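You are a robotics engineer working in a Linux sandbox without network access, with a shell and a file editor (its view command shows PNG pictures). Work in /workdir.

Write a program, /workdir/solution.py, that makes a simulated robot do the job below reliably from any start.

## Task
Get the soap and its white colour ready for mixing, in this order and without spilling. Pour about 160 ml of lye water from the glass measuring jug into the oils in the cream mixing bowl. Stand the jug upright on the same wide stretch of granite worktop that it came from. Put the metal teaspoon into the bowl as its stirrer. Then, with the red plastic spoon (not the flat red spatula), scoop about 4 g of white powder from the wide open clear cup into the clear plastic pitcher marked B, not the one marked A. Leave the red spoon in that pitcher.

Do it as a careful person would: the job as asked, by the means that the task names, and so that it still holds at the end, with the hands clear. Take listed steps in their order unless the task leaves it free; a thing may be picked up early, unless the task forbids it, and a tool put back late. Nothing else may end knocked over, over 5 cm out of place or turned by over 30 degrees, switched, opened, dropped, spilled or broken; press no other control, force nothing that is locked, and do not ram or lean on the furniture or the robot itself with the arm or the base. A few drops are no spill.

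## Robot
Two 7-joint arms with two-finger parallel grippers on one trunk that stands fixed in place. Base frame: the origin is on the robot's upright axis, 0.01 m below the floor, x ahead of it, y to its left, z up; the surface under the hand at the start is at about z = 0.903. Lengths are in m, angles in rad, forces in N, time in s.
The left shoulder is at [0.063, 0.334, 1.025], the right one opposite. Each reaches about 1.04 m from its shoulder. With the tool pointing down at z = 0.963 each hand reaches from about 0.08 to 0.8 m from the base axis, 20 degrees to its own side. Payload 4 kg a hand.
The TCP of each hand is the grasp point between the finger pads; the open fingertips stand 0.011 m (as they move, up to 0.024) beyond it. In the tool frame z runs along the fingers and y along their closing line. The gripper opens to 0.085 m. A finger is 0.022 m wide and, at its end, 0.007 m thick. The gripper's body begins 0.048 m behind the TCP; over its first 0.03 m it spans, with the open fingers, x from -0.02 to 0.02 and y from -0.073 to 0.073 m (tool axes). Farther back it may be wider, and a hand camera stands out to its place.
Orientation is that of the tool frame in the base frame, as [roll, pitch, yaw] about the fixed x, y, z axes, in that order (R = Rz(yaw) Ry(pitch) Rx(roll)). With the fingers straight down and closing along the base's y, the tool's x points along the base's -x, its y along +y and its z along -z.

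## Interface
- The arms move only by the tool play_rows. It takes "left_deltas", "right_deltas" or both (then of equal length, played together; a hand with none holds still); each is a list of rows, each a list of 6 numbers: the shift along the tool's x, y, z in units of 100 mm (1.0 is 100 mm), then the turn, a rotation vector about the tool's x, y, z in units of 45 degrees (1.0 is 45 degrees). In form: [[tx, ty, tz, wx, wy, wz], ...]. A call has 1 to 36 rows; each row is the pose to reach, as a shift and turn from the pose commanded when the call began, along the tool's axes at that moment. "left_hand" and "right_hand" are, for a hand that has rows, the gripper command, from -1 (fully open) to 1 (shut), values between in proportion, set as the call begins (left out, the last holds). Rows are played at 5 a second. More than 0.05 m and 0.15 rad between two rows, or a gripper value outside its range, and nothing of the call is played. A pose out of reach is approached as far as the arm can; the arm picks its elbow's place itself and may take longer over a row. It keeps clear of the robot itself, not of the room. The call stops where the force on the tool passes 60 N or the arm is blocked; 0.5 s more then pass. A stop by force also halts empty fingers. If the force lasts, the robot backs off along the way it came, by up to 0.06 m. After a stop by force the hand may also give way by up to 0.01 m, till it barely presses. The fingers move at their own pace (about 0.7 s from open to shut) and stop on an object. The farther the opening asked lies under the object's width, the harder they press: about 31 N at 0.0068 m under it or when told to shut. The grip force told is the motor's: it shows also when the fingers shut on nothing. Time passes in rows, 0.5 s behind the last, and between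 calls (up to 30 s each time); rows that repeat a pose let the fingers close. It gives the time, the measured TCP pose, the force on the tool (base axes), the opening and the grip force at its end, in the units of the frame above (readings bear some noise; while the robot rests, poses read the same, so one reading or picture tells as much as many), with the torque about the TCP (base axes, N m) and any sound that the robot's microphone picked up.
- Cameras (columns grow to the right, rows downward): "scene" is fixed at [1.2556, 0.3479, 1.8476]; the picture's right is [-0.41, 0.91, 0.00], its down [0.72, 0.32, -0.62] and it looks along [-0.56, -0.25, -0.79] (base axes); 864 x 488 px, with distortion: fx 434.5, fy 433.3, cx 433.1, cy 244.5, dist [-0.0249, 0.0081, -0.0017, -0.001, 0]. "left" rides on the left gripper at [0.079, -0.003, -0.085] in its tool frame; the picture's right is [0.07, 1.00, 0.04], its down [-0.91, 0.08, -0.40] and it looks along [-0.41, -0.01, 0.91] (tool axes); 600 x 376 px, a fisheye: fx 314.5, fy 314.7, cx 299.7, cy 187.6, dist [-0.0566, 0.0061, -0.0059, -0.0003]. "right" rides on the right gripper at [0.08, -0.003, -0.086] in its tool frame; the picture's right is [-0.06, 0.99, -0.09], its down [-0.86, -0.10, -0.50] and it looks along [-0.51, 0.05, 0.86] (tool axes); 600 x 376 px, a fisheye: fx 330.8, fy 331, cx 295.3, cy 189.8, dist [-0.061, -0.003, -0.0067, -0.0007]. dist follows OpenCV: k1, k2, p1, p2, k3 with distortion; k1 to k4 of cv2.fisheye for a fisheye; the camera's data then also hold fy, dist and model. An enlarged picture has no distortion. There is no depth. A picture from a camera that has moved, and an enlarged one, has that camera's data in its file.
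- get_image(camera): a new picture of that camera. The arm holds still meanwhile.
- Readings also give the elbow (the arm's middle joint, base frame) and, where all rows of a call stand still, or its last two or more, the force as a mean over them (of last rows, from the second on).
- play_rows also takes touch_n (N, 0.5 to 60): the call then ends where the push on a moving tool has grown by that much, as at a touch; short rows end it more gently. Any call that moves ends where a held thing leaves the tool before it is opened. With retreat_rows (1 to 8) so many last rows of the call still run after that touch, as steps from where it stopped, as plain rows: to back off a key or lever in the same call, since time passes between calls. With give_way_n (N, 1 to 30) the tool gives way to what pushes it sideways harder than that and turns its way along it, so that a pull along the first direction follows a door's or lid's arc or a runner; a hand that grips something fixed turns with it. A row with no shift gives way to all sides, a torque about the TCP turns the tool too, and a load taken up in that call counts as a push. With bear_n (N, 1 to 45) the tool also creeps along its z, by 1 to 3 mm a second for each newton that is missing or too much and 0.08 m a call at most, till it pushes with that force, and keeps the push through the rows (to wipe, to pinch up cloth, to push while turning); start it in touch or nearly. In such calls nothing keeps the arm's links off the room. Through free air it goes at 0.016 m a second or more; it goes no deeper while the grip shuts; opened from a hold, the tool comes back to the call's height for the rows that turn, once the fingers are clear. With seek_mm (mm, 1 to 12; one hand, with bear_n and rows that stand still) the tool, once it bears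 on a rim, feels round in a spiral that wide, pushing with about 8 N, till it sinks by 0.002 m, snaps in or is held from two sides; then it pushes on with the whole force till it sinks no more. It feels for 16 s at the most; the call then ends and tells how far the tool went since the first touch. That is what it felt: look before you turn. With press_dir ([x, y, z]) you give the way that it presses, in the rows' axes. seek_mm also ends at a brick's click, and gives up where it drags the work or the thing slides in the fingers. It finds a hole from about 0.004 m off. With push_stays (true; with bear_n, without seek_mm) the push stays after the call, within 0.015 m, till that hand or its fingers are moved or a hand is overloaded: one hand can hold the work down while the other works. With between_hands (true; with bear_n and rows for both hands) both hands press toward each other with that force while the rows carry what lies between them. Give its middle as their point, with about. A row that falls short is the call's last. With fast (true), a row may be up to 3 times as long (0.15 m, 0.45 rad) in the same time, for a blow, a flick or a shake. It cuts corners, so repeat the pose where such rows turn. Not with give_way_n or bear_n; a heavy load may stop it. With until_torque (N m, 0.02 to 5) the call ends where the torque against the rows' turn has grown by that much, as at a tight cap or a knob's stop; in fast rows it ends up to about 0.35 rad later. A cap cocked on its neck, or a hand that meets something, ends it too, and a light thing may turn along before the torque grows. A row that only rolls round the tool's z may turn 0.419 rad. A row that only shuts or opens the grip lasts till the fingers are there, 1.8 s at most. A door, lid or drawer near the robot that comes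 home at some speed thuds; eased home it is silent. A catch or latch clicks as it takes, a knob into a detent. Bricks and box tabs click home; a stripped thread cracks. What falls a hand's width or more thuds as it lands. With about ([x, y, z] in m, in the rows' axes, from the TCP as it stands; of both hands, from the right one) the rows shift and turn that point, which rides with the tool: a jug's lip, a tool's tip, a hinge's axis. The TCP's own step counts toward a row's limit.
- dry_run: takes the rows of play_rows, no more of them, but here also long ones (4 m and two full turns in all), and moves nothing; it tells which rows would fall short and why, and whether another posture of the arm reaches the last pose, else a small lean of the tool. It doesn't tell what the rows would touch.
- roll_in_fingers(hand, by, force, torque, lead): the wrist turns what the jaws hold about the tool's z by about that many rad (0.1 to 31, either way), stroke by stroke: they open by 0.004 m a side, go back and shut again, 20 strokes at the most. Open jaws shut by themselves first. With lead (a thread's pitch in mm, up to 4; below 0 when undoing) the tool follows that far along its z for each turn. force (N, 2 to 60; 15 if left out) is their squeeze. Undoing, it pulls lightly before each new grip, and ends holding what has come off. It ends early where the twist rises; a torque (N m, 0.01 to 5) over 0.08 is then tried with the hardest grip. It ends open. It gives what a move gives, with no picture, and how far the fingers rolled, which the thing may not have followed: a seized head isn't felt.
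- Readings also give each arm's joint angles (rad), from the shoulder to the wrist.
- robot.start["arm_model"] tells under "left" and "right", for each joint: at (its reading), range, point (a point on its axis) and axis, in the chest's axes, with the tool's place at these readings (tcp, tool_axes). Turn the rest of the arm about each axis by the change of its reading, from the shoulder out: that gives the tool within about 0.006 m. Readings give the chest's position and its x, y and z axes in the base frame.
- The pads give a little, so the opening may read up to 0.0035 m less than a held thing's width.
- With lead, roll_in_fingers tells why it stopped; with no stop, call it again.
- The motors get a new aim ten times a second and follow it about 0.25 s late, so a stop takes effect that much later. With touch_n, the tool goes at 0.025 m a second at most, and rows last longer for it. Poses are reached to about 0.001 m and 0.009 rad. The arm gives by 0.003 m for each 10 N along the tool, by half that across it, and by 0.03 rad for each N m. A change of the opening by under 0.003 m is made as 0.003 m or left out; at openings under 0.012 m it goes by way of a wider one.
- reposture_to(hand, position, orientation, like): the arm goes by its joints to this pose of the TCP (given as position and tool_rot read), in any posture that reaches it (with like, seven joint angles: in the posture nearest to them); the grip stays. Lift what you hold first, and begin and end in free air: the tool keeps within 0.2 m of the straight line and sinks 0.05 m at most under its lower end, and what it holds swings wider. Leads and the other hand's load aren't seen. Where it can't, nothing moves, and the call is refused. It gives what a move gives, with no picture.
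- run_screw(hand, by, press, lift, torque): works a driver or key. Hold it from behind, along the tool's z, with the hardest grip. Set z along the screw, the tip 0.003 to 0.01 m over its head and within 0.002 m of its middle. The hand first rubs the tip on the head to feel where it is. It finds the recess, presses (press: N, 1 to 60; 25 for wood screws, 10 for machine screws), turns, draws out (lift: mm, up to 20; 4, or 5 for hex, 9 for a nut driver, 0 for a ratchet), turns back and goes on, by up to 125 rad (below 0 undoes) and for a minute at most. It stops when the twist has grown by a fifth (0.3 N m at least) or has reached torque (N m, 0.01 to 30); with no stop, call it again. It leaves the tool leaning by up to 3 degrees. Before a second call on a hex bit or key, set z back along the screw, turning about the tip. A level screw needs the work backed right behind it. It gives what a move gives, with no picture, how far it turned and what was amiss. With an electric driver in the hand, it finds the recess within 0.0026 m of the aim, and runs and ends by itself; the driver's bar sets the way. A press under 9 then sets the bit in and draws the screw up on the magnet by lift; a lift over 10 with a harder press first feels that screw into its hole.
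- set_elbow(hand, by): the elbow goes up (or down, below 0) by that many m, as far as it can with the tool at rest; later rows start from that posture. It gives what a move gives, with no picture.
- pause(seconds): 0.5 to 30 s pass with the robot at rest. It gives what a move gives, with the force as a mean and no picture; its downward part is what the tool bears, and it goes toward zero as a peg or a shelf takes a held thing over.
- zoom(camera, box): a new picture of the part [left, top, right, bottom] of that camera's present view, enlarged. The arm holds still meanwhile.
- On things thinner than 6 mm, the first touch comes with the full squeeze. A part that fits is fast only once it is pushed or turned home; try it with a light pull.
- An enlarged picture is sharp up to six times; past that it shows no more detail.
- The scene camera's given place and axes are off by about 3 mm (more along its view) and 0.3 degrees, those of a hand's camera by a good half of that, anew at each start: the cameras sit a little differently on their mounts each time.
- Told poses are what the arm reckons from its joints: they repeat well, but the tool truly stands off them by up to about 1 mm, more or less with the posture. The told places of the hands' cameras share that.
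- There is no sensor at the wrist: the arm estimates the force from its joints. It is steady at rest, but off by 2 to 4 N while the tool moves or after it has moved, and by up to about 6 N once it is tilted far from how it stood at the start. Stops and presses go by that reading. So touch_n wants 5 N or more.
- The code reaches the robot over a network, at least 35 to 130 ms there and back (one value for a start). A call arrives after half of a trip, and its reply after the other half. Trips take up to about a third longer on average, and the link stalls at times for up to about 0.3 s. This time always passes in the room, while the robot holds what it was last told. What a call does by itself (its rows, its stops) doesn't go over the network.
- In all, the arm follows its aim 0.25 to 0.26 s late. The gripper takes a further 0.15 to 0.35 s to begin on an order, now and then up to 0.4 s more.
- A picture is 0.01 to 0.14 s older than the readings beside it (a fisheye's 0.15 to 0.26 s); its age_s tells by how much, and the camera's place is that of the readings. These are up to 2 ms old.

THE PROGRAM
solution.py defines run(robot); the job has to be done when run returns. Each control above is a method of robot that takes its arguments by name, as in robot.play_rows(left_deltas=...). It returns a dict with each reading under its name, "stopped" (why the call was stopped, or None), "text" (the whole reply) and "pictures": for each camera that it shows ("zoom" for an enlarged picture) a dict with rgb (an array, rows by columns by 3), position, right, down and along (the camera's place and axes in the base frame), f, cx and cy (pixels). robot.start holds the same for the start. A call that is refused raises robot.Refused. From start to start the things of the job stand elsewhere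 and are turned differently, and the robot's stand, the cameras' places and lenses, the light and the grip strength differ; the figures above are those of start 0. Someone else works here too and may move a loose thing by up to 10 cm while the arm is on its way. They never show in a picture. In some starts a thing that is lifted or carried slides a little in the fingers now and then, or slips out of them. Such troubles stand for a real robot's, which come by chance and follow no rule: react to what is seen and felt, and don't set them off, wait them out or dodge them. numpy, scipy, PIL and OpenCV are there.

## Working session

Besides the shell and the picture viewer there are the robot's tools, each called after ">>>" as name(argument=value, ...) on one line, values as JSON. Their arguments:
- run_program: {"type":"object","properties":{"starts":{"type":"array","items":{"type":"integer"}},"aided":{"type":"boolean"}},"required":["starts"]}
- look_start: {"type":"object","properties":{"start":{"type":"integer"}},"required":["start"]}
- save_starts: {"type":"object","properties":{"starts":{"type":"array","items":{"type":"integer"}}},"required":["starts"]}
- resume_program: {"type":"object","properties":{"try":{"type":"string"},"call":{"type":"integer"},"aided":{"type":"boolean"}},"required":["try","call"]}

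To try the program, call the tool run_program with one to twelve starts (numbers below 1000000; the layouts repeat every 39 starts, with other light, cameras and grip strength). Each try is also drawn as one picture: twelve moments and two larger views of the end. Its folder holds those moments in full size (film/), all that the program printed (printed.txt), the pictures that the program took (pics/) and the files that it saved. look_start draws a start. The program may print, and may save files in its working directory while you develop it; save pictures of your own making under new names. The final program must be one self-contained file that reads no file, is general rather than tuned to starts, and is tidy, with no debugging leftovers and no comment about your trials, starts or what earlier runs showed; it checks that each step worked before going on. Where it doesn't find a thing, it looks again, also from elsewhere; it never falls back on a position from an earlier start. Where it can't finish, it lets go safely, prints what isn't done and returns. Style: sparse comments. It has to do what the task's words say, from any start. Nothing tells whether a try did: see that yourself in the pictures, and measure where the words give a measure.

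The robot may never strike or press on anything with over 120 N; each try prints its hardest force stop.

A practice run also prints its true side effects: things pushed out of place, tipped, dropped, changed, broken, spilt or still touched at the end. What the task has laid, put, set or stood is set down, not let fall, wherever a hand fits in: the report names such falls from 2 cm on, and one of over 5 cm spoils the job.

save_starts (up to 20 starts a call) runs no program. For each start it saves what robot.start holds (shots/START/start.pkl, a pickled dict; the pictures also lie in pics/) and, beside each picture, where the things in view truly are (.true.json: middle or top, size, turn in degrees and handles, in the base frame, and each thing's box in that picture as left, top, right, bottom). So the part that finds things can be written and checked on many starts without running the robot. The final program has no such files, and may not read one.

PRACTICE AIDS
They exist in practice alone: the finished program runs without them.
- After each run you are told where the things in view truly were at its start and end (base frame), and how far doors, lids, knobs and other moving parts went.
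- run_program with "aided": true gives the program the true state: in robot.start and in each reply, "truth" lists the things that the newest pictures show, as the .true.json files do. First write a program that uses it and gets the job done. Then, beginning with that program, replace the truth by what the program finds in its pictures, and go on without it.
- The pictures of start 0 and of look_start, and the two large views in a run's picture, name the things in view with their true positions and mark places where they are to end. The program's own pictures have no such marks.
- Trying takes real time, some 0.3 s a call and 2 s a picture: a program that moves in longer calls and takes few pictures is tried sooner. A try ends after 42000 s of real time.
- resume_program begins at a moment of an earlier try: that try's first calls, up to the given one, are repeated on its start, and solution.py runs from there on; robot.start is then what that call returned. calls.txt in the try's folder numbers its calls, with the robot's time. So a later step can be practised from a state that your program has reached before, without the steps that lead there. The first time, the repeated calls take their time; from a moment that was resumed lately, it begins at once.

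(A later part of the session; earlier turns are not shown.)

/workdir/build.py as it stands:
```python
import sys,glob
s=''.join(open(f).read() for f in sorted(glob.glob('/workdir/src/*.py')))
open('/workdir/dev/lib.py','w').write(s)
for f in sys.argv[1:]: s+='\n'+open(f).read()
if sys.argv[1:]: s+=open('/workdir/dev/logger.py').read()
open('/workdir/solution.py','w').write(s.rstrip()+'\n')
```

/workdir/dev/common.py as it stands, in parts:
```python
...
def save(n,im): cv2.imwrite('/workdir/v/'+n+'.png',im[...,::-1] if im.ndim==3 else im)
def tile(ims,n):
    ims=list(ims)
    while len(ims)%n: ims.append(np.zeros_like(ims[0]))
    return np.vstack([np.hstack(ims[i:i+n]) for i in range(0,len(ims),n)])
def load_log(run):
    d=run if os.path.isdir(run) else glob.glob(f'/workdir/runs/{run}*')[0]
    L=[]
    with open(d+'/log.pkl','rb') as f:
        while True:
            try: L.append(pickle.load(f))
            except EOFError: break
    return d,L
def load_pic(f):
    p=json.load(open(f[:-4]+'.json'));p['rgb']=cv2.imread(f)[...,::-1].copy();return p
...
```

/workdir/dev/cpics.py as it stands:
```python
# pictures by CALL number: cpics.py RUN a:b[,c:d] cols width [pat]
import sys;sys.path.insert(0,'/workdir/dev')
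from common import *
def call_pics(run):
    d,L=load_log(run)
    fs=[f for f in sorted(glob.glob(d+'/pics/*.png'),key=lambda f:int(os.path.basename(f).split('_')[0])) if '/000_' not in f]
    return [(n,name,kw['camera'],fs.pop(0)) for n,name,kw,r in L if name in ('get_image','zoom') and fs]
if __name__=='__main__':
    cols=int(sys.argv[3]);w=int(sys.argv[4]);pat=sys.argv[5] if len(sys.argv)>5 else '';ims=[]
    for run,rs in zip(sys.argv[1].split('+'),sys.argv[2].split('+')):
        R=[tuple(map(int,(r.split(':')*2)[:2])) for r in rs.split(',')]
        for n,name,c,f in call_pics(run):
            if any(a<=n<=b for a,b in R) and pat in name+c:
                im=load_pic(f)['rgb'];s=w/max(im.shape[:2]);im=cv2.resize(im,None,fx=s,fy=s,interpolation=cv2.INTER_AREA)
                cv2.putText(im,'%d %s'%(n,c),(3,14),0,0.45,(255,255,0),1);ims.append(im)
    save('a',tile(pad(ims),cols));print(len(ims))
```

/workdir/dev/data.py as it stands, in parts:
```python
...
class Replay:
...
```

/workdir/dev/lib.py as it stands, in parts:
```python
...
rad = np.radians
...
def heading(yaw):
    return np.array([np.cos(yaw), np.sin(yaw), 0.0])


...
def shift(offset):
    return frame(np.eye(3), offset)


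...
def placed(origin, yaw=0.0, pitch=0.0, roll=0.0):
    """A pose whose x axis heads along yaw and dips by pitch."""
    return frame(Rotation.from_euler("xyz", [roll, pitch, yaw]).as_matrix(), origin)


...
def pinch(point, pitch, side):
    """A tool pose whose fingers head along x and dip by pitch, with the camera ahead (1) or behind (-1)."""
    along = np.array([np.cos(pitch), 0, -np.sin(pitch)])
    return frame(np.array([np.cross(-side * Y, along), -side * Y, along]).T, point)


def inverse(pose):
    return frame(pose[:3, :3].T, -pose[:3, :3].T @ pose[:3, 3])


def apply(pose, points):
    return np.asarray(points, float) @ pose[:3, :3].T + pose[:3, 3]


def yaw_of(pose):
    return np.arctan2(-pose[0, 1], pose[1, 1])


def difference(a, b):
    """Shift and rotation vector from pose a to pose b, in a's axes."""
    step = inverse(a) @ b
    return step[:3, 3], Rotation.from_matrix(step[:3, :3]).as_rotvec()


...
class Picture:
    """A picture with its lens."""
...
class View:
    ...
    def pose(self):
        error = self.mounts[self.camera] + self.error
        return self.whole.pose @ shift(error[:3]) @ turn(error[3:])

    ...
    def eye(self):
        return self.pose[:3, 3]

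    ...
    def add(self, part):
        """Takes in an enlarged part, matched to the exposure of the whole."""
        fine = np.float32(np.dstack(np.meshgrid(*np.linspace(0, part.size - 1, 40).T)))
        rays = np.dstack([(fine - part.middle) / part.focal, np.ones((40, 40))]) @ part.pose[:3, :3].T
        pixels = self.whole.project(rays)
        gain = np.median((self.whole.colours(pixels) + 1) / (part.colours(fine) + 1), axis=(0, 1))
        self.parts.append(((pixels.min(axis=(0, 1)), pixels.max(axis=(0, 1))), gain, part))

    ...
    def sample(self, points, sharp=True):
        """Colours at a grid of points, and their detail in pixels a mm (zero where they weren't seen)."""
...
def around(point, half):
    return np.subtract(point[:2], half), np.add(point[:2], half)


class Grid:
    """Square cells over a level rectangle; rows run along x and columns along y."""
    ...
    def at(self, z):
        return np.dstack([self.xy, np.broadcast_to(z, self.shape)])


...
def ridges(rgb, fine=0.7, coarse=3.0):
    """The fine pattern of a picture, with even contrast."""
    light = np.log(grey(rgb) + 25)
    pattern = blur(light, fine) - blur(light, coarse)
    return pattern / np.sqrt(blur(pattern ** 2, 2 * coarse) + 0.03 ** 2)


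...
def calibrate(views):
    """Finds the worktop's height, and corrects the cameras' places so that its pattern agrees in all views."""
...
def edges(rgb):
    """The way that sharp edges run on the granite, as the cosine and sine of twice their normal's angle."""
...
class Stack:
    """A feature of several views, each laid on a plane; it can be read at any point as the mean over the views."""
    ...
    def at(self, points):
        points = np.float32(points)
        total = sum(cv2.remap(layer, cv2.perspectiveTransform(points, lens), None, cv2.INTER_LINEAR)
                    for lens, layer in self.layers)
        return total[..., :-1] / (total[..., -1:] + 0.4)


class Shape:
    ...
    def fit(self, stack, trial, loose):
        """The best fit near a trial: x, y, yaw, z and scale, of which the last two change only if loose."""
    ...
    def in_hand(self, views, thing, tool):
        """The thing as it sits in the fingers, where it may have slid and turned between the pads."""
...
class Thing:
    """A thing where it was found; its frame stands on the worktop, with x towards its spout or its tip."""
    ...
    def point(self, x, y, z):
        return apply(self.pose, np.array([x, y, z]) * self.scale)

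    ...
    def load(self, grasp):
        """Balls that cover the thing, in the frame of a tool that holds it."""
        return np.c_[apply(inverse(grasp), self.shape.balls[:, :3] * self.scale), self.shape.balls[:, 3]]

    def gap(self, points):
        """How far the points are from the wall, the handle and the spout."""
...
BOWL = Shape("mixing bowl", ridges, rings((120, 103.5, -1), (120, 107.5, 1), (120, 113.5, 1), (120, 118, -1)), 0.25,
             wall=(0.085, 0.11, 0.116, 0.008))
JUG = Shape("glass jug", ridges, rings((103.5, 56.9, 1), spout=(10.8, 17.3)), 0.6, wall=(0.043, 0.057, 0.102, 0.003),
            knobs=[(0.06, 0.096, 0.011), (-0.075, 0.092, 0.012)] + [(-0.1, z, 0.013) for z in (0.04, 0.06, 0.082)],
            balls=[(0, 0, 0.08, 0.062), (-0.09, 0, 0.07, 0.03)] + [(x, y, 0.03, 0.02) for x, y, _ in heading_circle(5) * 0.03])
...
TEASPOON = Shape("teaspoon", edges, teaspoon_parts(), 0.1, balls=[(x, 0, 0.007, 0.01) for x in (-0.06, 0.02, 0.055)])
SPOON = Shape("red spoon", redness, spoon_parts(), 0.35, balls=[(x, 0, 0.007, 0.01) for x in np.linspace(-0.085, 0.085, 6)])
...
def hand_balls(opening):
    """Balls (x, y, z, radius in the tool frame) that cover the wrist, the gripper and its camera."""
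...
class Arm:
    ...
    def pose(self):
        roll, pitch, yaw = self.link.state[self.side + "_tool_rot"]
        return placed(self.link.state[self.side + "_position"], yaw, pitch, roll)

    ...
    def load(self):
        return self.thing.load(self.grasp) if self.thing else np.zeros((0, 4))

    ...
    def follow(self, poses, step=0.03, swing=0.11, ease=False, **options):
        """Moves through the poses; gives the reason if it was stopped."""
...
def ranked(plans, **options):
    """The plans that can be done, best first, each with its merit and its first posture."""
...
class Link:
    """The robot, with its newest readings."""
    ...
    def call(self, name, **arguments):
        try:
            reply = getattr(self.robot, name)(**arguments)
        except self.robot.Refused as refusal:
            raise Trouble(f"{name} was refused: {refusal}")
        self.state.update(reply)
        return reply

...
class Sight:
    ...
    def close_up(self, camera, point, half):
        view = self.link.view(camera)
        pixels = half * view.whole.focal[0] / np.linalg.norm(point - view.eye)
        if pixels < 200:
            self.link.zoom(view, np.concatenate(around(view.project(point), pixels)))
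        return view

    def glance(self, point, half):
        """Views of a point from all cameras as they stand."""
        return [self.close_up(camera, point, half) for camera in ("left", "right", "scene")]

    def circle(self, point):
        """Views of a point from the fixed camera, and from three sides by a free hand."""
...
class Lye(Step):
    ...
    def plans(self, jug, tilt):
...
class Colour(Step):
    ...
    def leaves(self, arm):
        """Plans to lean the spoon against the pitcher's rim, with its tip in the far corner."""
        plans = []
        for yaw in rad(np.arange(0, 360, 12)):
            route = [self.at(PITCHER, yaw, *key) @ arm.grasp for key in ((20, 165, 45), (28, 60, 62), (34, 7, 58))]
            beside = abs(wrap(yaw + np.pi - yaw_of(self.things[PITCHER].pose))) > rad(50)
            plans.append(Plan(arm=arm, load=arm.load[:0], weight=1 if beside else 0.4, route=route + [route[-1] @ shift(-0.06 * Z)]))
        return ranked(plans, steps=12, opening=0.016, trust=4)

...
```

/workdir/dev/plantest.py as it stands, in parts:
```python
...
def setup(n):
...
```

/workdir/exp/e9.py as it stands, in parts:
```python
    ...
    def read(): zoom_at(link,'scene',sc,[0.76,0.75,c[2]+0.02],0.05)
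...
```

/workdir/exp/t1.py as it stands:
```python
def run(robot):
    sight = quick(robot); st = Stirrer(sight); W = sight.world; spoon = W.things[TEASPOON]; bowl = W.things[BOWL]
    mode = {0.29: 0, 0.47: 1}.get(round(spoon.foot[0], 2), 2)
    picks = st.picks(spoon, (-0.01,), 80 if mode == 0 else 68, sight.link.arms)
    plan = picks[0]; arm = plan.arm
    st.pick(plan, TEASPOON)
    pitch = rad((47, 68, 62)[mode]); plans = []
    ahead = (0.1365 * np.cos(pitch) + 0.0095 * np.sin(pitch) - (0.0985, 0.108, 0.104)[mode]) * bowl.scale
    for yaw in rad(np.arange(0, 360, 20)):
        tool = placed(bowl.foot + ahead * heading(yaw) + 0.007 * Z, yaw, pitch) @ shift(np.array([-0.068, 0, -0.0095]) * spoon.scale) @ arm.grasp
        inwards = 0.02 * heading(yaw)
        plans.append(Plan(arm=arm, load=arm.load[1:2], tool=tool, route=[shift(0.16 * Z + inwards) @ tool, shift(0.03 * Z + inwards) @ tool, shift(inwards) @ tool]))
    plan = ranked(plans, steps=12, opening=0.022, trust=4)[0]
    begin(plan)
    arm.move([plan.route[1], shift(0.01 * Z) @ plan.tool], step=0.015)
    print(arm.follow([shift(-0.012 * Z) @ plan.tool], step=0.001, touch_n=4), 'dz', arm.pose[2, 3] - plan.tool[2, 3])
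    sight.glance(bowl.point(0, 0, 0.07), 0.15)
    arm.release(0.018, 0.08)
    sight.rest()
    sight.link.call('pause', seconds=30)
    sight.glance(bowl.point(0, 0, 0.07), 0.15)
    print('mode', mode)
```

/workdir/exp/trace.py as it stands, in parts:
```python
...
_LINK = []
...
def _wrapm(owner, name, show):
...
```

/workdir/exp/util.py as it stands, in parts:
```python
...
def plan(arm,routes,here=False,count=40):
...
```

>>> run_program(starts=[41,39,46], aided=true)

```text
start 41: the program ran to its end; ended at 35 s after 13 calls; force stops 0; side effects: teaspoon is still touched; picture: runs/023_start41/film.png
truly, at the start (base frame, m): glass measuring jug middle [0.456, -0.493, 0.945], turned -114.0 degrees; mixing bowl middle [0.577, -0.078, 0.953], turned -94.0 degrees; teaspoon middle [0.29, 0.168, 0.899], turned -64.0 degrees; plastic spoon middle [0.257, -0.152, 0.895], turned 100.0 degrees; clear powder cup middle [0.37, -0.184, 0.931], turned -96.0 degrees; plastic pitcher middle [0.553, 0.126, 0.961], turned 10.0 degrees
truly, at the end (base frame, m): glass measuring jug middle [0.456, -0.493, 0.945], turned -114.0 degrees; mixing bowl middle [0.577, -0.078, 0.953], turned -94.0 degrees; granite worktop top [0.618, -0.172, 0.892], turned 176.0 degrees; teaspoon middle [0.29, 0.168, 0.978], turned -64.0 degrees; plastic spoon middle [0.257, -0.152, 0.895], turned 100.0 degrees; clear powder cup middle [0.37, -0.184, 0.931], turned -96.0 degrees; plastic pitcher middle [0.553, 0.126, 0.961], turned 10.0 degrees; wooden soap mould middle [0.67, 0.274, 0.937], turned 175.0 degrees; silicone spatula middle [0.685, 0.425, 0.902], turned -167.0 degrees
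real 28 s | IndexError: list index out of range

start 39: the program ran to its end; ended at 35 s after 13 calls; force stops 0; side effects: teaspoon is still touched; picture: runs/023_start39/film.png
truly, at the start (base frame, m): glass measuring jug middle [0.349, -0.441, 0.955], turned 67.0 degrees; mixing bowl middle [0.566, -0.107, 0.963], turned 175.0 degrees; teaspoon middle [0.468, 0.085, 0.91], turned -15.0 degrees; plastic spoon middle [0.189, -0.402, 0.906], turned 87.0 degrees; clear powder cup middle [0.301, 0.07, 0.941], turned -117.0 degrees; plastic pitcher middle [0.639, 0.156, 0.971], turned -163.0 degrees
truly, at the end (base frame, m): glass measuring jug middle [0.349, -0.441, 0.955], turned 67.0 degrees; mixing bowl middle [0.566, -0.107, 0.963], turned 175.0 degrees; teaspoon middle [0.467, 0.085, 0.989], turned -16.0 degrees; plastic spoon middle [0.189, -0.402, 0.906], turned 87.0 degrees; clear powder cup middle [0.301, 0.07, 0.941], turned -117.0 degrees; plastic pitcher middle [0.639, 0.156, 0.971], turned -163.0 degrees; wooden soap mould middle [0.643, 0.297, 0.947], turned 171.0 degrees; small mica pot middle [0.733, -0.198, 0.923], turned -155.0 degrees; clear cup lid middle [0.859, 0.111, 0.909], turned 178.0 degrees; silicone spatula middle [0.665, 0.505, 0.913], turned -152.0 degrees
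real 30 s | IndexError: list index out of range

start 46: the program ran to its end; ended at 89 s after 33 calls; force stops 0; side effects: none; picture: runs/023_start46/film.png
truly, at the start (base frame, m): glass measuring jug middle [0.32, -0.237, 0.951], turned -10.0 degrees; mixing bowl middle [0.614, -0.006, 0.96], turned 173.0 degrees; teaspoon middle [0.371, 0.277, 0.906], turned -98.0 degrees; plastic spoon middle [0.246, -0.001, 0.902], turned -97.0 degrees; clear powder cup middle [0.377, 0.131, 0.938], turned -70.0 degrees; plastic pitcher middle [0.651, 0.199, 0.968], turned 9.0 degrees; washing-up liquid pump middle [0.502, 0.448, 1.068], slid to -0.0 (shut 0.0, open 0.013); kitchen roll middle [0.486, -0.341, 1.012], turned -10.0 degrees; washing-up liquid bottle middle [0.498, 0.438, 0.969], turned 158.0 degrees
truly, at the end (base frame, m): glass measuring jug middle [0.32, -0.237, 0.951], turned -10.0 degrees; mixing bowl middle [0.614, -0.006, 0.96], turned 173.0 degrees; teaspoon middle [0.681, -0.006, 0.962], turned 178.0 degrees; plastic spoon middle [0.246, -0.001, 0.902], turned -97.0 degrees; clear powder cup middle [0.377, 0.131, 0.938], turned -70.0 degrees; plastic pitcher middle [0.651, 0.199, 0.968], turned 9.0 degrees; washing-up liquid pump middle [0.502, 0.448, 1.068], slid to -0.0 (shut 0.0, open 0.013); kitchen roll middle [0.486, -0.341, 1.012], turned -10.0 degrees; washing-up liquid bottle middle [0.498, 0.438, 0.969], turned 158.0 degrees
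truly, parts that move: washing-up liquid pump slides from 0 (shut) to 13 (open) mm: -0 at the start, -0 to -0 on the way, -0 at the end
real 117 s | mode 2
```

```bash
cd /workdir && cut -c1-150 runs/023_start46/out.txt; grep take runs/023_start41/out.txt runs/023_start39/out.txt; python3 dev/cpics.py 023_start46 10:40 3 440 zoom
```

```text
   [stopped] 9 play_rows stopped in row 12 (left hand): the force on the tool changed by as much as was asked; the commanded pose now lies on the row'
  #11 t33 take left opening 0.0072 z 0.0273 (0.0s)
   [stopped] 17 play_rows stopped in row 17 (left hand): the force on the tool changed by as much as was asked; the commanded pose now lies on the row
stopped in row 17 (left hand): the force on the tool changed by as much as was asked; the commanded pose now lies on the row's line, as far along as t
mode 2
runs/023_start41/out.txt:  #12 t32 take left opening 0.0071 z 0.0275 (0.0s)
runs/023_start39/out.txt:  #12 t33 take left opening 0.0072 z 0.0271 (0.0s)
5
```

View /workdir/v/a.png

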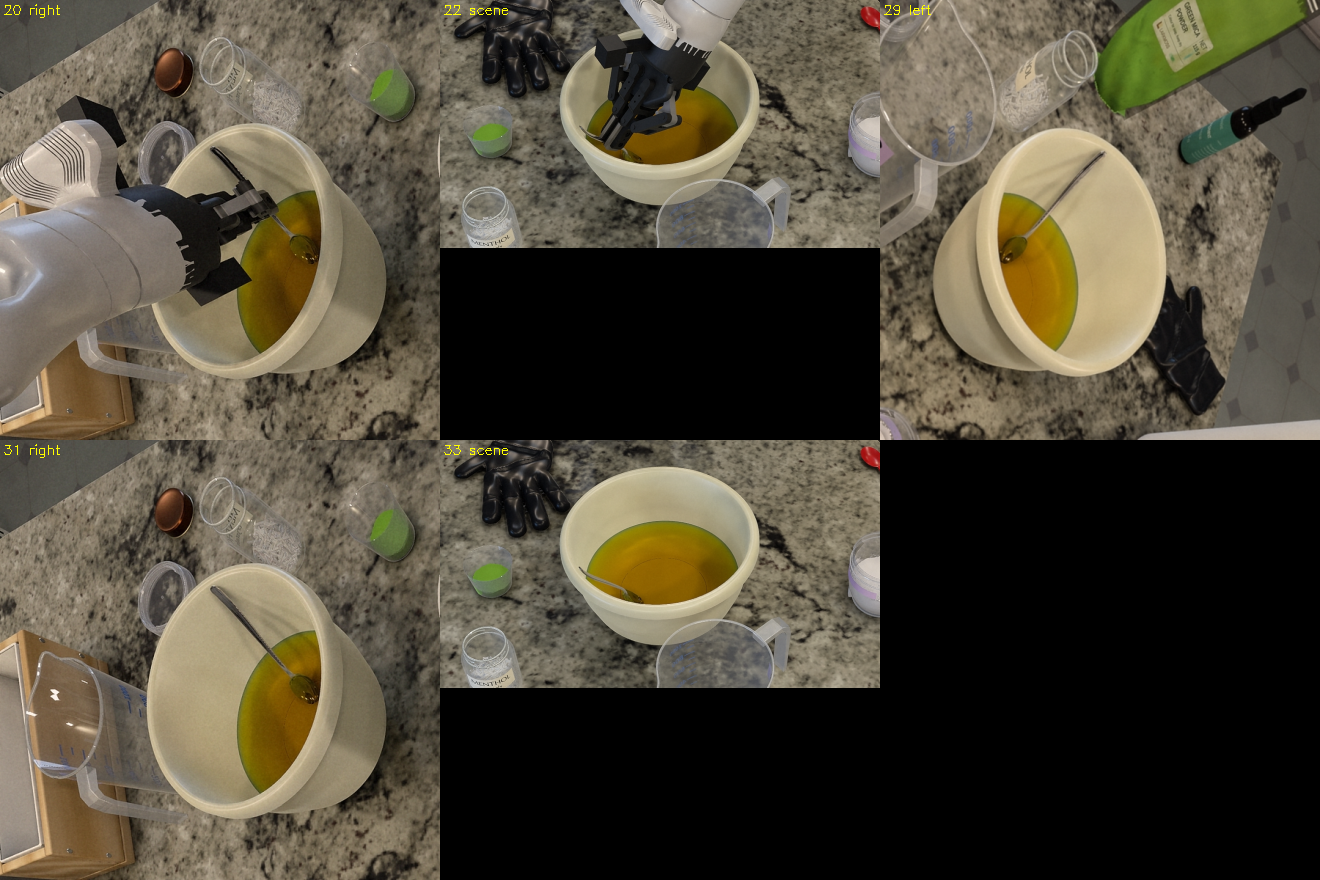

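```bash
cd /workdir && python3 - <<'EOF'
s=open('exp/t1.py').read()
s=s.replace("inwards = 0.02 * heading(yaw)","inwards = 0.03 * heading(yaw)").replace("load=arm.load[1:2]","load=arm.load[:0]").replace("shift(inwards) @ tool]","shift(inwards + 0.02 * Z) @ tool]")
s=s.replace("80 if mode == 0 else 68","68 if mode != 1 else 60").replace("    sight.link.call('pause', seconds=30)\n","    sight.close_up('scene', bowl.point(0, 0, 0.07), 0.15)\n    for _ in range(8): sight.link.call('pause', seconds=30)\n")
s=s.replace("print(arm.follow([shift(-0.012 * Z) @ plan.tool], step=0.001, touch_n=4), 'dz'","print(bool(arm.follow([shift(-0.012 * Z) @ plan.tool], step=0.001, touch_n=4)), 'dz'")
s=s.replace("sight.glance(bowl.point(0, 0, 0.07), 0.15)\n    print","sight.close_up('scene', bowl.point(0, 0, 0.07), 0.15)\n    print")
open('exp/t1.py','w').write(s)
EOF
python3 build.py exp/trace.py exp/quick.py exp/t1.py
```

```text
(no output)
```

>>> run_program(starts=[41,39], aided=true)

```text
start 41: the program ran to its end; ended at 35 s after 13 calls; force stops 0; side effects: teaspoon is still touched; picture: runs/024_start41/film.png
truly, at the start (base frame, m): glass measuring jug middle [0.456, -0.493, 0.945], turned -114.0 degrees; mixing bowl middle [0.577, -0.078, 0.953], turned -94.0 degrees; teaspoon middle [0.29, 0.168, 0.899], turned -64.0 degrees; plastic spoon middle [0.257, -0.152, 0.895], turned 100.0 degrees; clear powder cup middle [0.37, -0.184, 0.931], turned -96.0 degrees; plastic pitcher middle [0.553, 0.126, 0.961], turned 10.0 degrees
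truly, at the end (base frame, m): glass measuring jug middle [0.456, -0.493, 0.945], turned -114.0 degrees; mixing bowl middle [0.577, -0.078, 0.953], turned -94.0 degrees; granite worktop top [0.618, -0.172, 0.892], turned 176.0 degrees; teaspoon middle [0.29, 0.168, 0.979], turned -64.0 degrees; plastic spoon middle [0.257, -0.152, 0.895], turned 100.0 degrees; clear powder cup middle [0.37, -0.184, 0.931], turned -96.0 degrees; plastic pitcher middle [0.553, 0.126, 0.961], turned 10.0 degrees; wooden soap mould middle [0.67, 0.274, 0.937], turned 175.0 degrees; silicone spatula middle [0.685, 0.425, 0.902], turned -167.0 degrees
real 30 s | IndexError: list index out of range

start 39: the program ran to its end; ended at 40 s after 14 calls; force stops 0; side effects: teaspoon is still touched; picture: runs/024_start39/film.png
truly, at the start (base frame, m): glass measuring jug middle [0.349, -0.441, 0.955], turned 67.0 degrees; mixing bowl middle [0.566, -0.107, 0.963], turned 175.0 degrees; teaspoon middle [0.468, 0.085, 0.91], turned -15.0 degrees; plastic spoon middle [0.189, -0.402, 0.906], turned 87.0 degrees; clear powder cup middle [0.301, 0.07, 0.941], turned -117.0 degrees; plastic pitcher middle [0.639, 0.156, 0.971], turned -163.0 degrees
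truly, at the end (base frame, m): glass measuring jug middle [0.349, -0.441, 0.955], turned 67.0 degrees; mixing bowl middle [0.566, -0.107, 0.963], turned 175.0 degrees; granite worktop top [0.596, -0.139, 0.903], turned 175.0 degrees; teaspoon middle [0.467, 0.085, 0.989], turned -15.0 degrees; plastic spoon middle [0.189, -0.402, 0.906], turned 87.0 degrees; clear powder cup middle [0.301, 0.07, 0.941], turned -117.0 degrees; plastic pitcher middle [0.639, 0.156, 0.971], turned -163.0 degrees; wooden soap mould middle [0.643, 0.297, 0.947], turned 171.0 degrees; small mica pot middle [0.733, -0.198, 0.923], turned -155.0 degrees; clear cup lid middle [0.859, 0.111, 0.909], turned 178.0 degrees; silicone spatula middle [0.665, 0.505, 0.913], turned -152.0 degrees
real 34 s | IndexError: list index out of range
```

```bash
cd /workdir
export OPENBLAS_NUM_THREADS=1; cat > /tmp/t.py <<'EOF'
import sys;sys.path.insert(0,'/workdir/dev')
from plantest import *
S,_=setup(2);W=S.world;bowl=W.things[BOWL];spoon=W.things[TEASPOON];arm=S.link.left
for side in (1,-1):
  for tp in (50,60,68,80,90):
    out=[]
    for P in (47,55,62,68):
        grasp=pinch((-0.01,0,0.001+0.011*abs(np.cos(rad(tp)))),rad(tp),side)@shift(-0.0237*Z);pitch=rad(P)
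        ahead=(0.1365*np.cos(pitch)+0.0095*np.sin(pitch)-np.interp(P,[47,62,68],[0.0985,0.104,0.108]));plans=[]
        for yaw in rad(np.arange(0,360,20)):
            tool=placed(bowl.foot+ahead*heading(yaw)+0.007*Z,yaw,pitch)@shift(np.array([-0.068,0,-0.0095]))@grasp;i=0.02*heading(yaw)
            plans.append(Plan(arm=arm,load=np.zeros((0,4)),route=[shift(0.16*Z+i)@tool,shift(0.03*Z+i)@tool,tool]))
        B=hand_balls(0.02);g=bowl.gap(apply(tool,B[:,:3]))-B[:,3]
        r=ranked(plans,steps=12,opening=0.02,trust=4);out.append('%d: n%2d %.2f gap %3.0f ball %2d'%(P,len(r),r[0].merit if r else -1,g.min()*1000,g.argmin()))
    print(side,tp,' | '.join(out))
EOF
python3 /tmp/t.py
```

```text
1 50 47: n 0 -1.00 gap  27 ball 14 | 55: n 0 -1.00 gap  22 ball 10 | 62: n 4 0.63 gap  17 ball 14 | 68: n 5 0.85 gap  11 ball 10
1 60 47: n 3 0.45 gap  25 ball  5 | 55: n 5 0.84 gap  17 ball  5 | 62: n 7 0.91 gap  13 ball  5 | 68: n 7 0.84 gap  11 ball 10
1 68 47: n 7 0.71 gap   6 ball  5 | 55: n 0 -1.00 gap   2 ball  5 | 62: n 0 -1.00 gap   2 ball  5 | 68: n 0 -1.00 gap   6 ball  5
1 80 47: n 0 -1.00 gap -12 ball  5 | 55: n 0 -1.00 gap -11 ball  5 | 62: n 0 -1.00 gap  -8 ball  5 | 68: n 0 -1.00 gap -22 ball  7
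1 90 47: n 0 -1.00 gap -22 ball  5 | 55: n 0 -1.00 gap -18 ball  5 | 62: n 0 -1.00 gap -24 ball  7 | 68: n 0 -1.00 gap -26 ball  7
-1 50 47: n 0 -1.00 gap  27 ball 10 | 55: n 0 -1.00 gap  22 ball 14 | 62: n 4 0.72 gap  17 ball 10 | 68: n 5 0.94 gap  11 ball 10
-1 60 47: n 3 0.56 gap  28 ball 14 | 55: n 5 0.94 gap  23 ball 10 | 62: n 7 0.94 gap  18 ball 10 | 68: n 7 0.94 gap  11 ball 14
-1 68 47: n 7 0.94 gap  29 ball 10 | 55: n 7 0.94 gap  24 ball 10 | 62: n 7 0.94 gap  18 ball 14 | 68: n 8 0.94 gap  11 ball 10
-1 80 47: n 7 0.94 gap  16 ball  6 | 55: n 8 0.83 gap  14 ball  6 | 62: n 9 0.72 gap  15 ball  6 | 68: n 9 0.86 gap  11 ball 10
-1 90 47: n 0 -1.00 gap   3 ball  6 | 55: n 0 -1.00 gap   4 ball  6 | 62: n 0 -1.00 gap  -0 ball  3 | 68: n 0 -1.00 gap -15 ball  2
```

```bash
cd /workdir && python3 dev/cpics.py 022_start41+022_start39 123:133+123:133 4 340 right
```

```text
4
```

View /workdir/v/a.png

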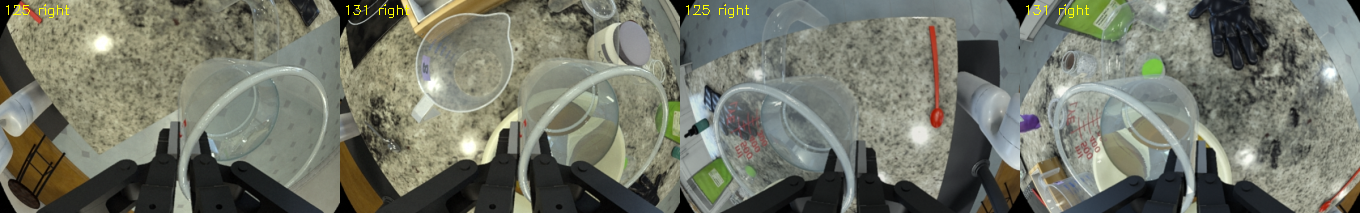

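```bash
cd /workdir && cat >> exp/trace.py <<'EOF'
import pickle as _pk
def _light(x):
    if isinstance(x, View): return ('view', x.n)
    if isinstance(x, Thing): return ('thing', _light(x.shape), x.pose, x.scale, x.score)
    if isinstance(x, Shape): return ('shape', next(k for k, v in globals().items() if v is x))
    if isinstance(x, (list, tuple)): return [_light(y) for y in x]
    return x if isinstance(x, (np.ndarray, float, int, str, bool, np.generic)) else None
def _record(name):
    def f(r, *a, **k):
        L = _LINK[0]
        with open('events.pkl', 'ab') as g: _pk.dump((name, _R._n, _light(a), _light(r), L.mounts, L.world.top, _light(list(L.world.things.values()))), g)
    return f
_wrapm(Link, 'view', lambda r, *a, **k: setattr(r, 'n', _R._n))
_wrapm(Shape, 'in_hand', _record('in_hand')); _wrapm(Sight, 'search', _record('search')); _wrapm(globals(), 'powder_on', _record('powder_on')); _wrapm(globals(), 'lye_in', _record('lye_in'))
EOF
cat >> dev/data.py <<'EOF'
def events(run,*names):
    """(call, args, result, link) of recorded calls, with their views"""
    import lib
    d,L=load_log(run)
    fs=[f for f in sorted(glob.glob(d+'/pics/*.png'),key=lambda f:int(os.path.basename(f).split('_')[0])) if '/000_' not in f]
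    file={n:fs.pop(0) for n,name,kw,r in L if name in('get_image','zoom') and fs}
    st=L[0][3];st['pictures']={c:load_pic(f'{d}/pics/000_{c}.png') for c in ('scene','left','right')};link=Link(Replay(st))
    def view(n):
        link.state.update({k:v for k,v in L[n][3].items() if k!='pictures'});v=link.view(L[n][2]['camera'],load_pic(file[n]));v.n=n
        while n+1<len(L) and L[n+1][1]=='zoom': n+=1;v.add(Picture(load_pic(file[n])))
        return v
    def heavy(x):
        if isinstance(x,tuple): return view(x[1]) if x[0]=='view' else getattr(lib,x[1]) if x[0]=='shape' else Thing(heavy(x[1]),*x[2:])
        return [heavy(y) for y in x] if isinstance(x,list) else x
    link.at=view
    if not names: yield link;return
    with open(d+'/events.pkl','rb') as f:
        while f.peek(1):
            name,n,a,r,m,top,things=pickle.load(f)
            if name in names:
                link.mounts.update(m);link.world.top=top;link.world.things={t.shape:t for t in heavy(things)};yield n,heavy(a),heavy(r),link
EOF
export OPENBLAS_NUM_THREADS=1; cat > /tmp/t.py <<'EOF'
import sys;sys.path.insert(0,'/workdir/dev')
from data import *
for run,cases in (('022_start41',[((0.4454,-0.5164,0.8919),-114.7,121,(125,131,138)),((0.4472,-0.5156,0.8919),-114.1,183,(187,193,205))]),('022_start39',[((0.3593,-0.4176,0.9033),67.0,121,(125,131,143))])):
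    link=next(events(run));d,L=load_log(run)
    G=[n for n,name,kw,r in L if name=='get_image'];calibrate([link.at(n) for n in G[:13]])
    for foot,yaw,n0,ns in cases:
        link.state.update({k:v for k,v in L[n0][3].items() if k!='pictures'});grasp=inverse(placed(foot,rad(yaw)))@link.right.pose
        for fine,coarse in ((0.7,3),(1.5,4),(2,5)):
            sh=copy.copy(JUG);sh.feature=lambda rgb:ridges(rgb,fine,coarse);o=''
            for n in ns:
                n=min((g for g in G if L[g][2]['camera']=='right'),key=lambda g:abs(g-n))
                v=link.at(n);tool=link.right.pose;th=Thing(JUG,tool@inverse(grasp),1.0,1);r=sh.in_hand([v],th,tool)
                dd,w=difference(th.pose@shift(0.103*Z),r.pose@shift(0.103*Z));o+=' | %.2f %s %s'%(r.score,np.round(dd*1000,1),np.round(np.degrees(w),1))
            print(fine,o)
EOF
python3 /tmp/t.py
```

```text
0.7  | -0.00 [ 0. -0. -0.] [ 0. -0.  0.] | -0.00 [ 0. -0. -0.] [ 0. -0.  0.] | 0.05 [ 3.8 -1.6 -0.4] [-0.5  0.5  0.6]
1.5  | -0.00 [ 0. -0. -0.] [ 0. -0.  0.] | -0.00 [ 0. -0. -0.] [ 0. -0.  0.] | 0.04 [ 3.9 -2.1 -0.9] [0.4 0.8 0.6]
2  | -0.00 [ 0. -0. -0.] [ 0. -0.  0.] | -0.00 [ 0. -0. -0.] [ 0. -0.  0.] | 0.04 [ 3.9 -2.7 -0.9] [0.7 1.3 0. ]
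0.7  | -0.00 [-0.  0. -0.] [ 0.  0. -0.] | -0.00 [-0.  0. -0.] [ 0.  0. -0.] | 0.05 [ 3.3 -1.1 -0.5] [-0.7 -0.  -1. ]
1.5  | -0.00 [-0.  0. -0.] [ 0.  0. -0.] | -0.00 [-0.  0. -0.] [ 0.  0. -0.] | 0.04 [ 3.3 -2.  -0.5] [0.1 0.5 0.8]
2  | -0.00 [-0.  0. -0.] [ 0.  0. -0.] | -0.00 [-0.  0. -0.] [ 0.  0. -0.] | 0.03 [ 3.5 -2.4 -1. ] [0.7 0.4 0.5]
0.7  | -0.00 [ 0.  0. -0.] [0. 0. 0.] | 0.05 [ 12.2   1.  -10.6] [ 2.4 -2.5  2.3] | 0.10 [ 4.1  0.4 -7. ] [-1.   6.4 -2.3]
1.5  | -0.00 [ 0.  0. -0.] [0. 0. 0.] | 0.06 [ 14.4   1.9 -12.8] [ 3.2 -7.5 -0.6] | 0.08 [-8.4 -0.9 -3.2] [ 0.   3.  -1.1]
2  | -0.00 [ 0.  0. -0.] [0. 0. 0.] | 0.06 [ 14.6   1.8 -13.6] [ 3.3 -8.2 -0.6] | 0.05 [-7.7  0.4 -2.2] [0.4 3.9 0.5]
```

```bash
cd /workdir && export OPENBLAS_NUM_THREADS=1; cat > /tmp/u.py <<'EOF'
import sys;sys.path.insert(0,'/workdir/dev')
from data import *
link=next(events('022_start41'));ims=[]
for n in (125,260,262,264,379):
    v=link.at(n);im=v.whole.rgb.copy();im[v.clear==0]=im[v.clear==0]//2+np.uint8([0,0,120]);ims.append(cv2.resize(im,(450,282)))
save('a',tile(ims,3))
EOF
python3 /tmp/u.py
```

```text
(no output)
```

View /workdir/v/a.png

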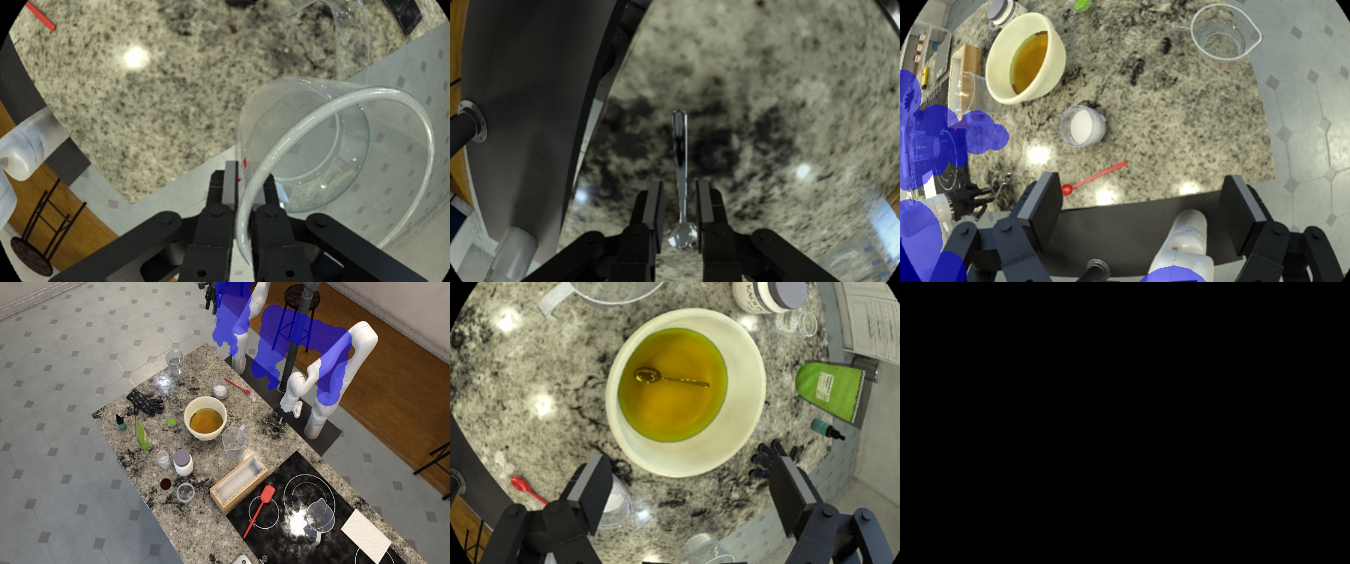

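```bash
cd /workdir && export OPENBLAS_NUM_THREADS=1; python3 - <<'EOF'
s=open('dev/data.py').read()
s=s.replace("link.state.update({k:v for k,v in L[n][3].items() if k!='pictures'});v=link.view","link.state.update({k:v for l in L[:n+1] for k,v in l[3].items() if k!='pictures'});v=link.view")
open('dev/data.py','w').write(s)
EOF
python3 /tmp/t.py; python3 /tmp/u.py
```

```text
0.7  | 0.48 [-0.5  0.6 -1.8] [-0.2 -0.5  1.5] | 0.47 [-1.3  1.  -1.9] [-0.1 -0.4  0.1] | 0.47 [-1.4  0.4 -1. ] [-0.7 -0.9  1.2]
1.5  | 0.49 [-0.4  1.1 -1.3] [-1.  -1.5 -0.4] | 0.49 [-1.1  2.4 -2.7] [-0.3 -0.1  1. ] | 0.46 [-0.8  0.9 -1.1] [-0.7 -1.5 -0.5]
2  | 0.47 [-0.1  1.3 -1.7] [-0.4 -1.4 -0.4] | 0.46 [-1.2  2.2 -2.7] [-0.7 -0.2  1.5] | 0.45 [-0.6  1.1 -1.3] [-0.7 -1.5 -0.6]
0.7  | 0.47 [-0.6  1.3 -2.3] [-0.9 -0.9  0.6] | 0.44 [-0.3  1.2 -2.7] [0.2 0.2 0.6] | 0.47 [-0.6  1.4 -1.2] [-1.1 -1.1  0.8]
1.5  | 0.47 [-0.7  1.  -1.6] [-1.6 -1.   1.1] | 0.47 [-0.7  0.7 -2.1] [-0.6  0.6  0.9] | 0.47 [-0.7  1.1 -0.8] [-1.4 -1.1  1.1]
2  | 0.45 [-0.7  0.7 -1.2] [-1.8 -0.8  0.6] | 0.44 [-0.9  0.5 -1.6] [-1.3  0.8  0.9] | 0.45 [-0.8  0.9 -0.4] [-1.5 -0.8  1.2]
0.7  | 0.36 [ 1.  -1.1  0.4] [ 0.6 -0.2 -1. ] | 0.45 [-0.6  0.3 -0.5] [ 0.3 -0.7 -0. ] | 0.44 [ 0.2 -0.8  0. ] [ 0.8  0.4 -1.1]
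1.5  | 0.33 [ 0.5 -0.1  0.1] [-0.3 -0.1 -1.6] | 0.43 [ 0.2 -1.2 -1.7] [ 0.2 -0.4 -1.2] | 0.45 [ 0.4 -1.2 -1.7] [-0.5  0.3 -0.5]
2  | 0.33 [ 0.4 -0.1  1.1] [ 1.1 -1.8 -0.6] | 0.39 [-0.2 -0.2 -0.6] [ 1.3 -0.5 -0. ] | 0.42 [ 0.7 -1.4 -2.1] [-0.5  0.1 -0.6]
```

View /workdir/v/a.png

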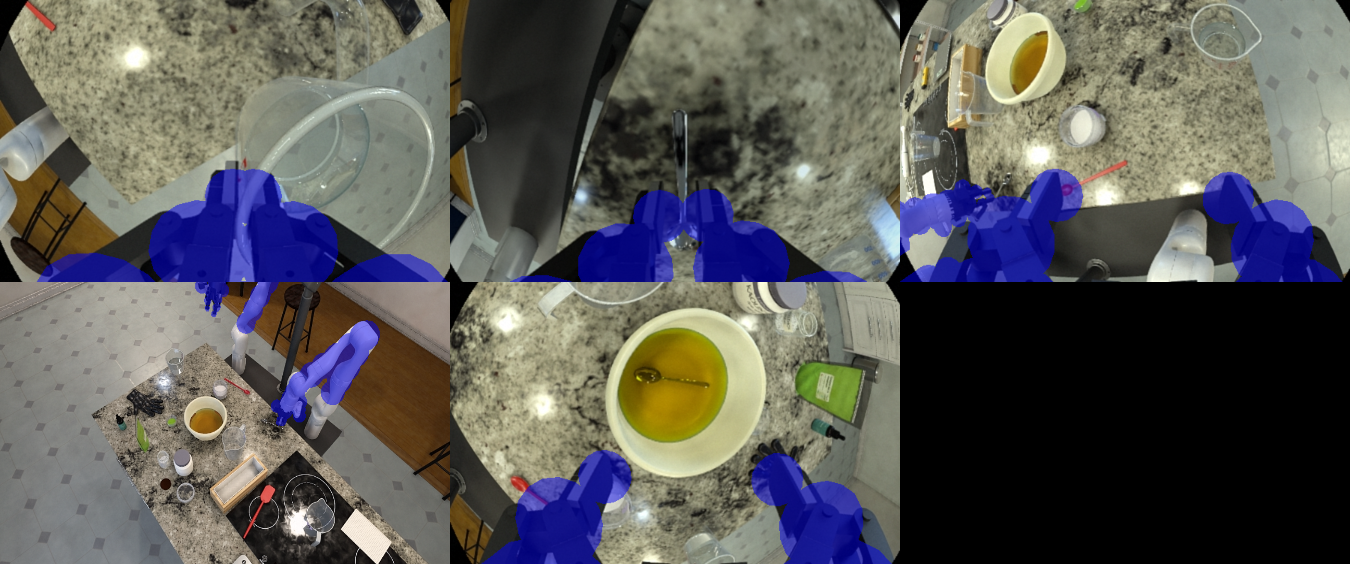

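```bash
cd /workdir && export OPENBLAS_NUM_THREADS=1; cat > /tmp/t.py <<'EOF'
import sys;sys.path.insert(0,'/workdir/dev')
from data import *
rng=np.random.default_rng(0)
for run,top,cases in (('022_start41',0.8919,[(JUG,0.4454,-0.5164,-114.7,119),(BOWL,0.5774,-0.0784,0,133),(BOWL,0.5774,-0.0784,0,195),(TEASPOON,0.2910,0.1656,-63.3,265),(TEASPOON,0.2953,0.1667,-60.7,313),(TEASPOON,0.2953,0.1667,-60.7,355),(SPOON,0.2575,-0.1536,100,443)]),('022_start39',0.9033,[(JUG,0.3593,-0.4176,67,119),(BOWL,0.5662,-0.1074,0,133),(TEASPOON,0.467,0.0849,-14.9,206),(SPOON,0.1891,-0.4028,87.4,299)])):
    link=next(events(run));d,L=load_log(run)
    G=[n for n,name,kw,r in L if name=='get_image'];calibrate([link.at(n) for n in G[:13]])
    for sh,x,y,yaw,n in cases:
        V=[link.at(g) for g in G if g<=n][-3:] if 0 else [link.at(g) for g in [g for g in G if g<=n][-3:]]
        st=Stack(V,sh.feature,Grid(*around((x,y),sh.reach+0.1),0.001),[shift((top+sh.height)*Z)]*3)
        t=sh.fit(st,np.array([x,y,rad(yaw),top,1.0]),False)
        F=[sh.fit(st,np.array([x,y,rad(yaw)+rng.normal(0,0.2),top,1.0])+np.r_[heading(rng.uniform(0,7))*rng.uniform(0.02,0.05),0,0],False).score for _ in range(40)]
        print(sh.name,n,'true %.2f d %.1f %.0f deg'%(t.score,np.linalg.norm(t.foot[:2]-(x,y))*1000,np.degrees(yaw_of(t.pose))-yaw),'false',np.round(np.percentile(F,[50,90,100]),2))
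EOF
python3 /tmp/t.py
```

```text
glass jug 119 true 0.75 d 1.0 4 deg false [0.08 0.11 0.19]
mixing bowl 133 true 0.23 d 0.2 -0 deg false [0.02 0.03 0.04]
mixing bowl 195 true 0.25 d 0.3 -0 deg false [0.02 0.03 0.05]
teaspoon 265 true 0.07 d 4.3 2 deg false [0.02 0.04 0.06]
teaspoon 313 true 0.07 d 1.3 1 deg false [0.02 0.04 0.06]
teaspoon 355 true 0.07 d 1.4 1 deg false [0.02 0.03 0.08]
red spoon 443 true 0.74 d 0.6 -0 deg false [0.02 0.12 0.2 ]
glass jug 119 true 0.93 d 1.2 2 deg false [0.08 0.12 0.13]
mixing bowl 133 true 0.31 d 0.4 -0 deg false [0.02 0.03 0.04]
teaspoon 206 true 0.29 d 0.9 -1 deg false [0.03 0.08 0.2 ]
red spoon 299 true 0.68 d 2.2 0 deg false [0.01 0.07 0.12]
```

```bash
cd /workdir && export OPENBLAS_NUM_THREADS=1; cat > /tmp/t.py <<'EOF'
import sys;sys.path.insert(0,'/workdir/dev')
from data import *
rng=np.random.default_rng(0);ims=[]
run,top='022_start41',0.8919
link=next(events(run));d,L=load_log(run)
G=[n for n,name,kw,r in L if name=='get_image'];calibrate([link.at(n) for n in G[:13]])
for sh,x,y,yaw,n in [(TEASPOON,0.2910,0.1656,-63.3,265)]:
    V=[link.at(g) for g in [g for g in G if g<=n][-3:]];g=Grid(*around((x,y),0.11),0.001)
    P=apply(placed((x,y,top),rad(yaw)),sh.points)
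    for v in V:
        rgb,det=v.sample(g.at(top+sh.height));e=edges(rgb)
        a=cv2.resize(np.uint8(np.clip(rgb*1.5*(0.5+0.5*(det>0))[...,None],0,255)),None,fx=2,fy=2)
        b=cv2.resize(np.uint8(np.dstack([128+127*e[...,0],128+127*e[...,1],128+0*det])*(det>0)[...,None]),None,fx=2,fy=2)
        Q=v.eye+(P-v.eye)*((top+sh.height-v.eye[2])/(P[:,2]-v.eye[2]))[:,None]
        for q,w in zip((Q[:,:2]-g.low)*2000,sh.weight):
            if w>0: cv2.circle(a,(int(q[1]+.5),int(q[0]+.5)),1,(255,255,0),-1)
        ims+=[a,b]
save('a',tile(ims[::2]+ims[1::2],3))
EOF
python3 /tmp/t.py
```

```text
(no output)
```

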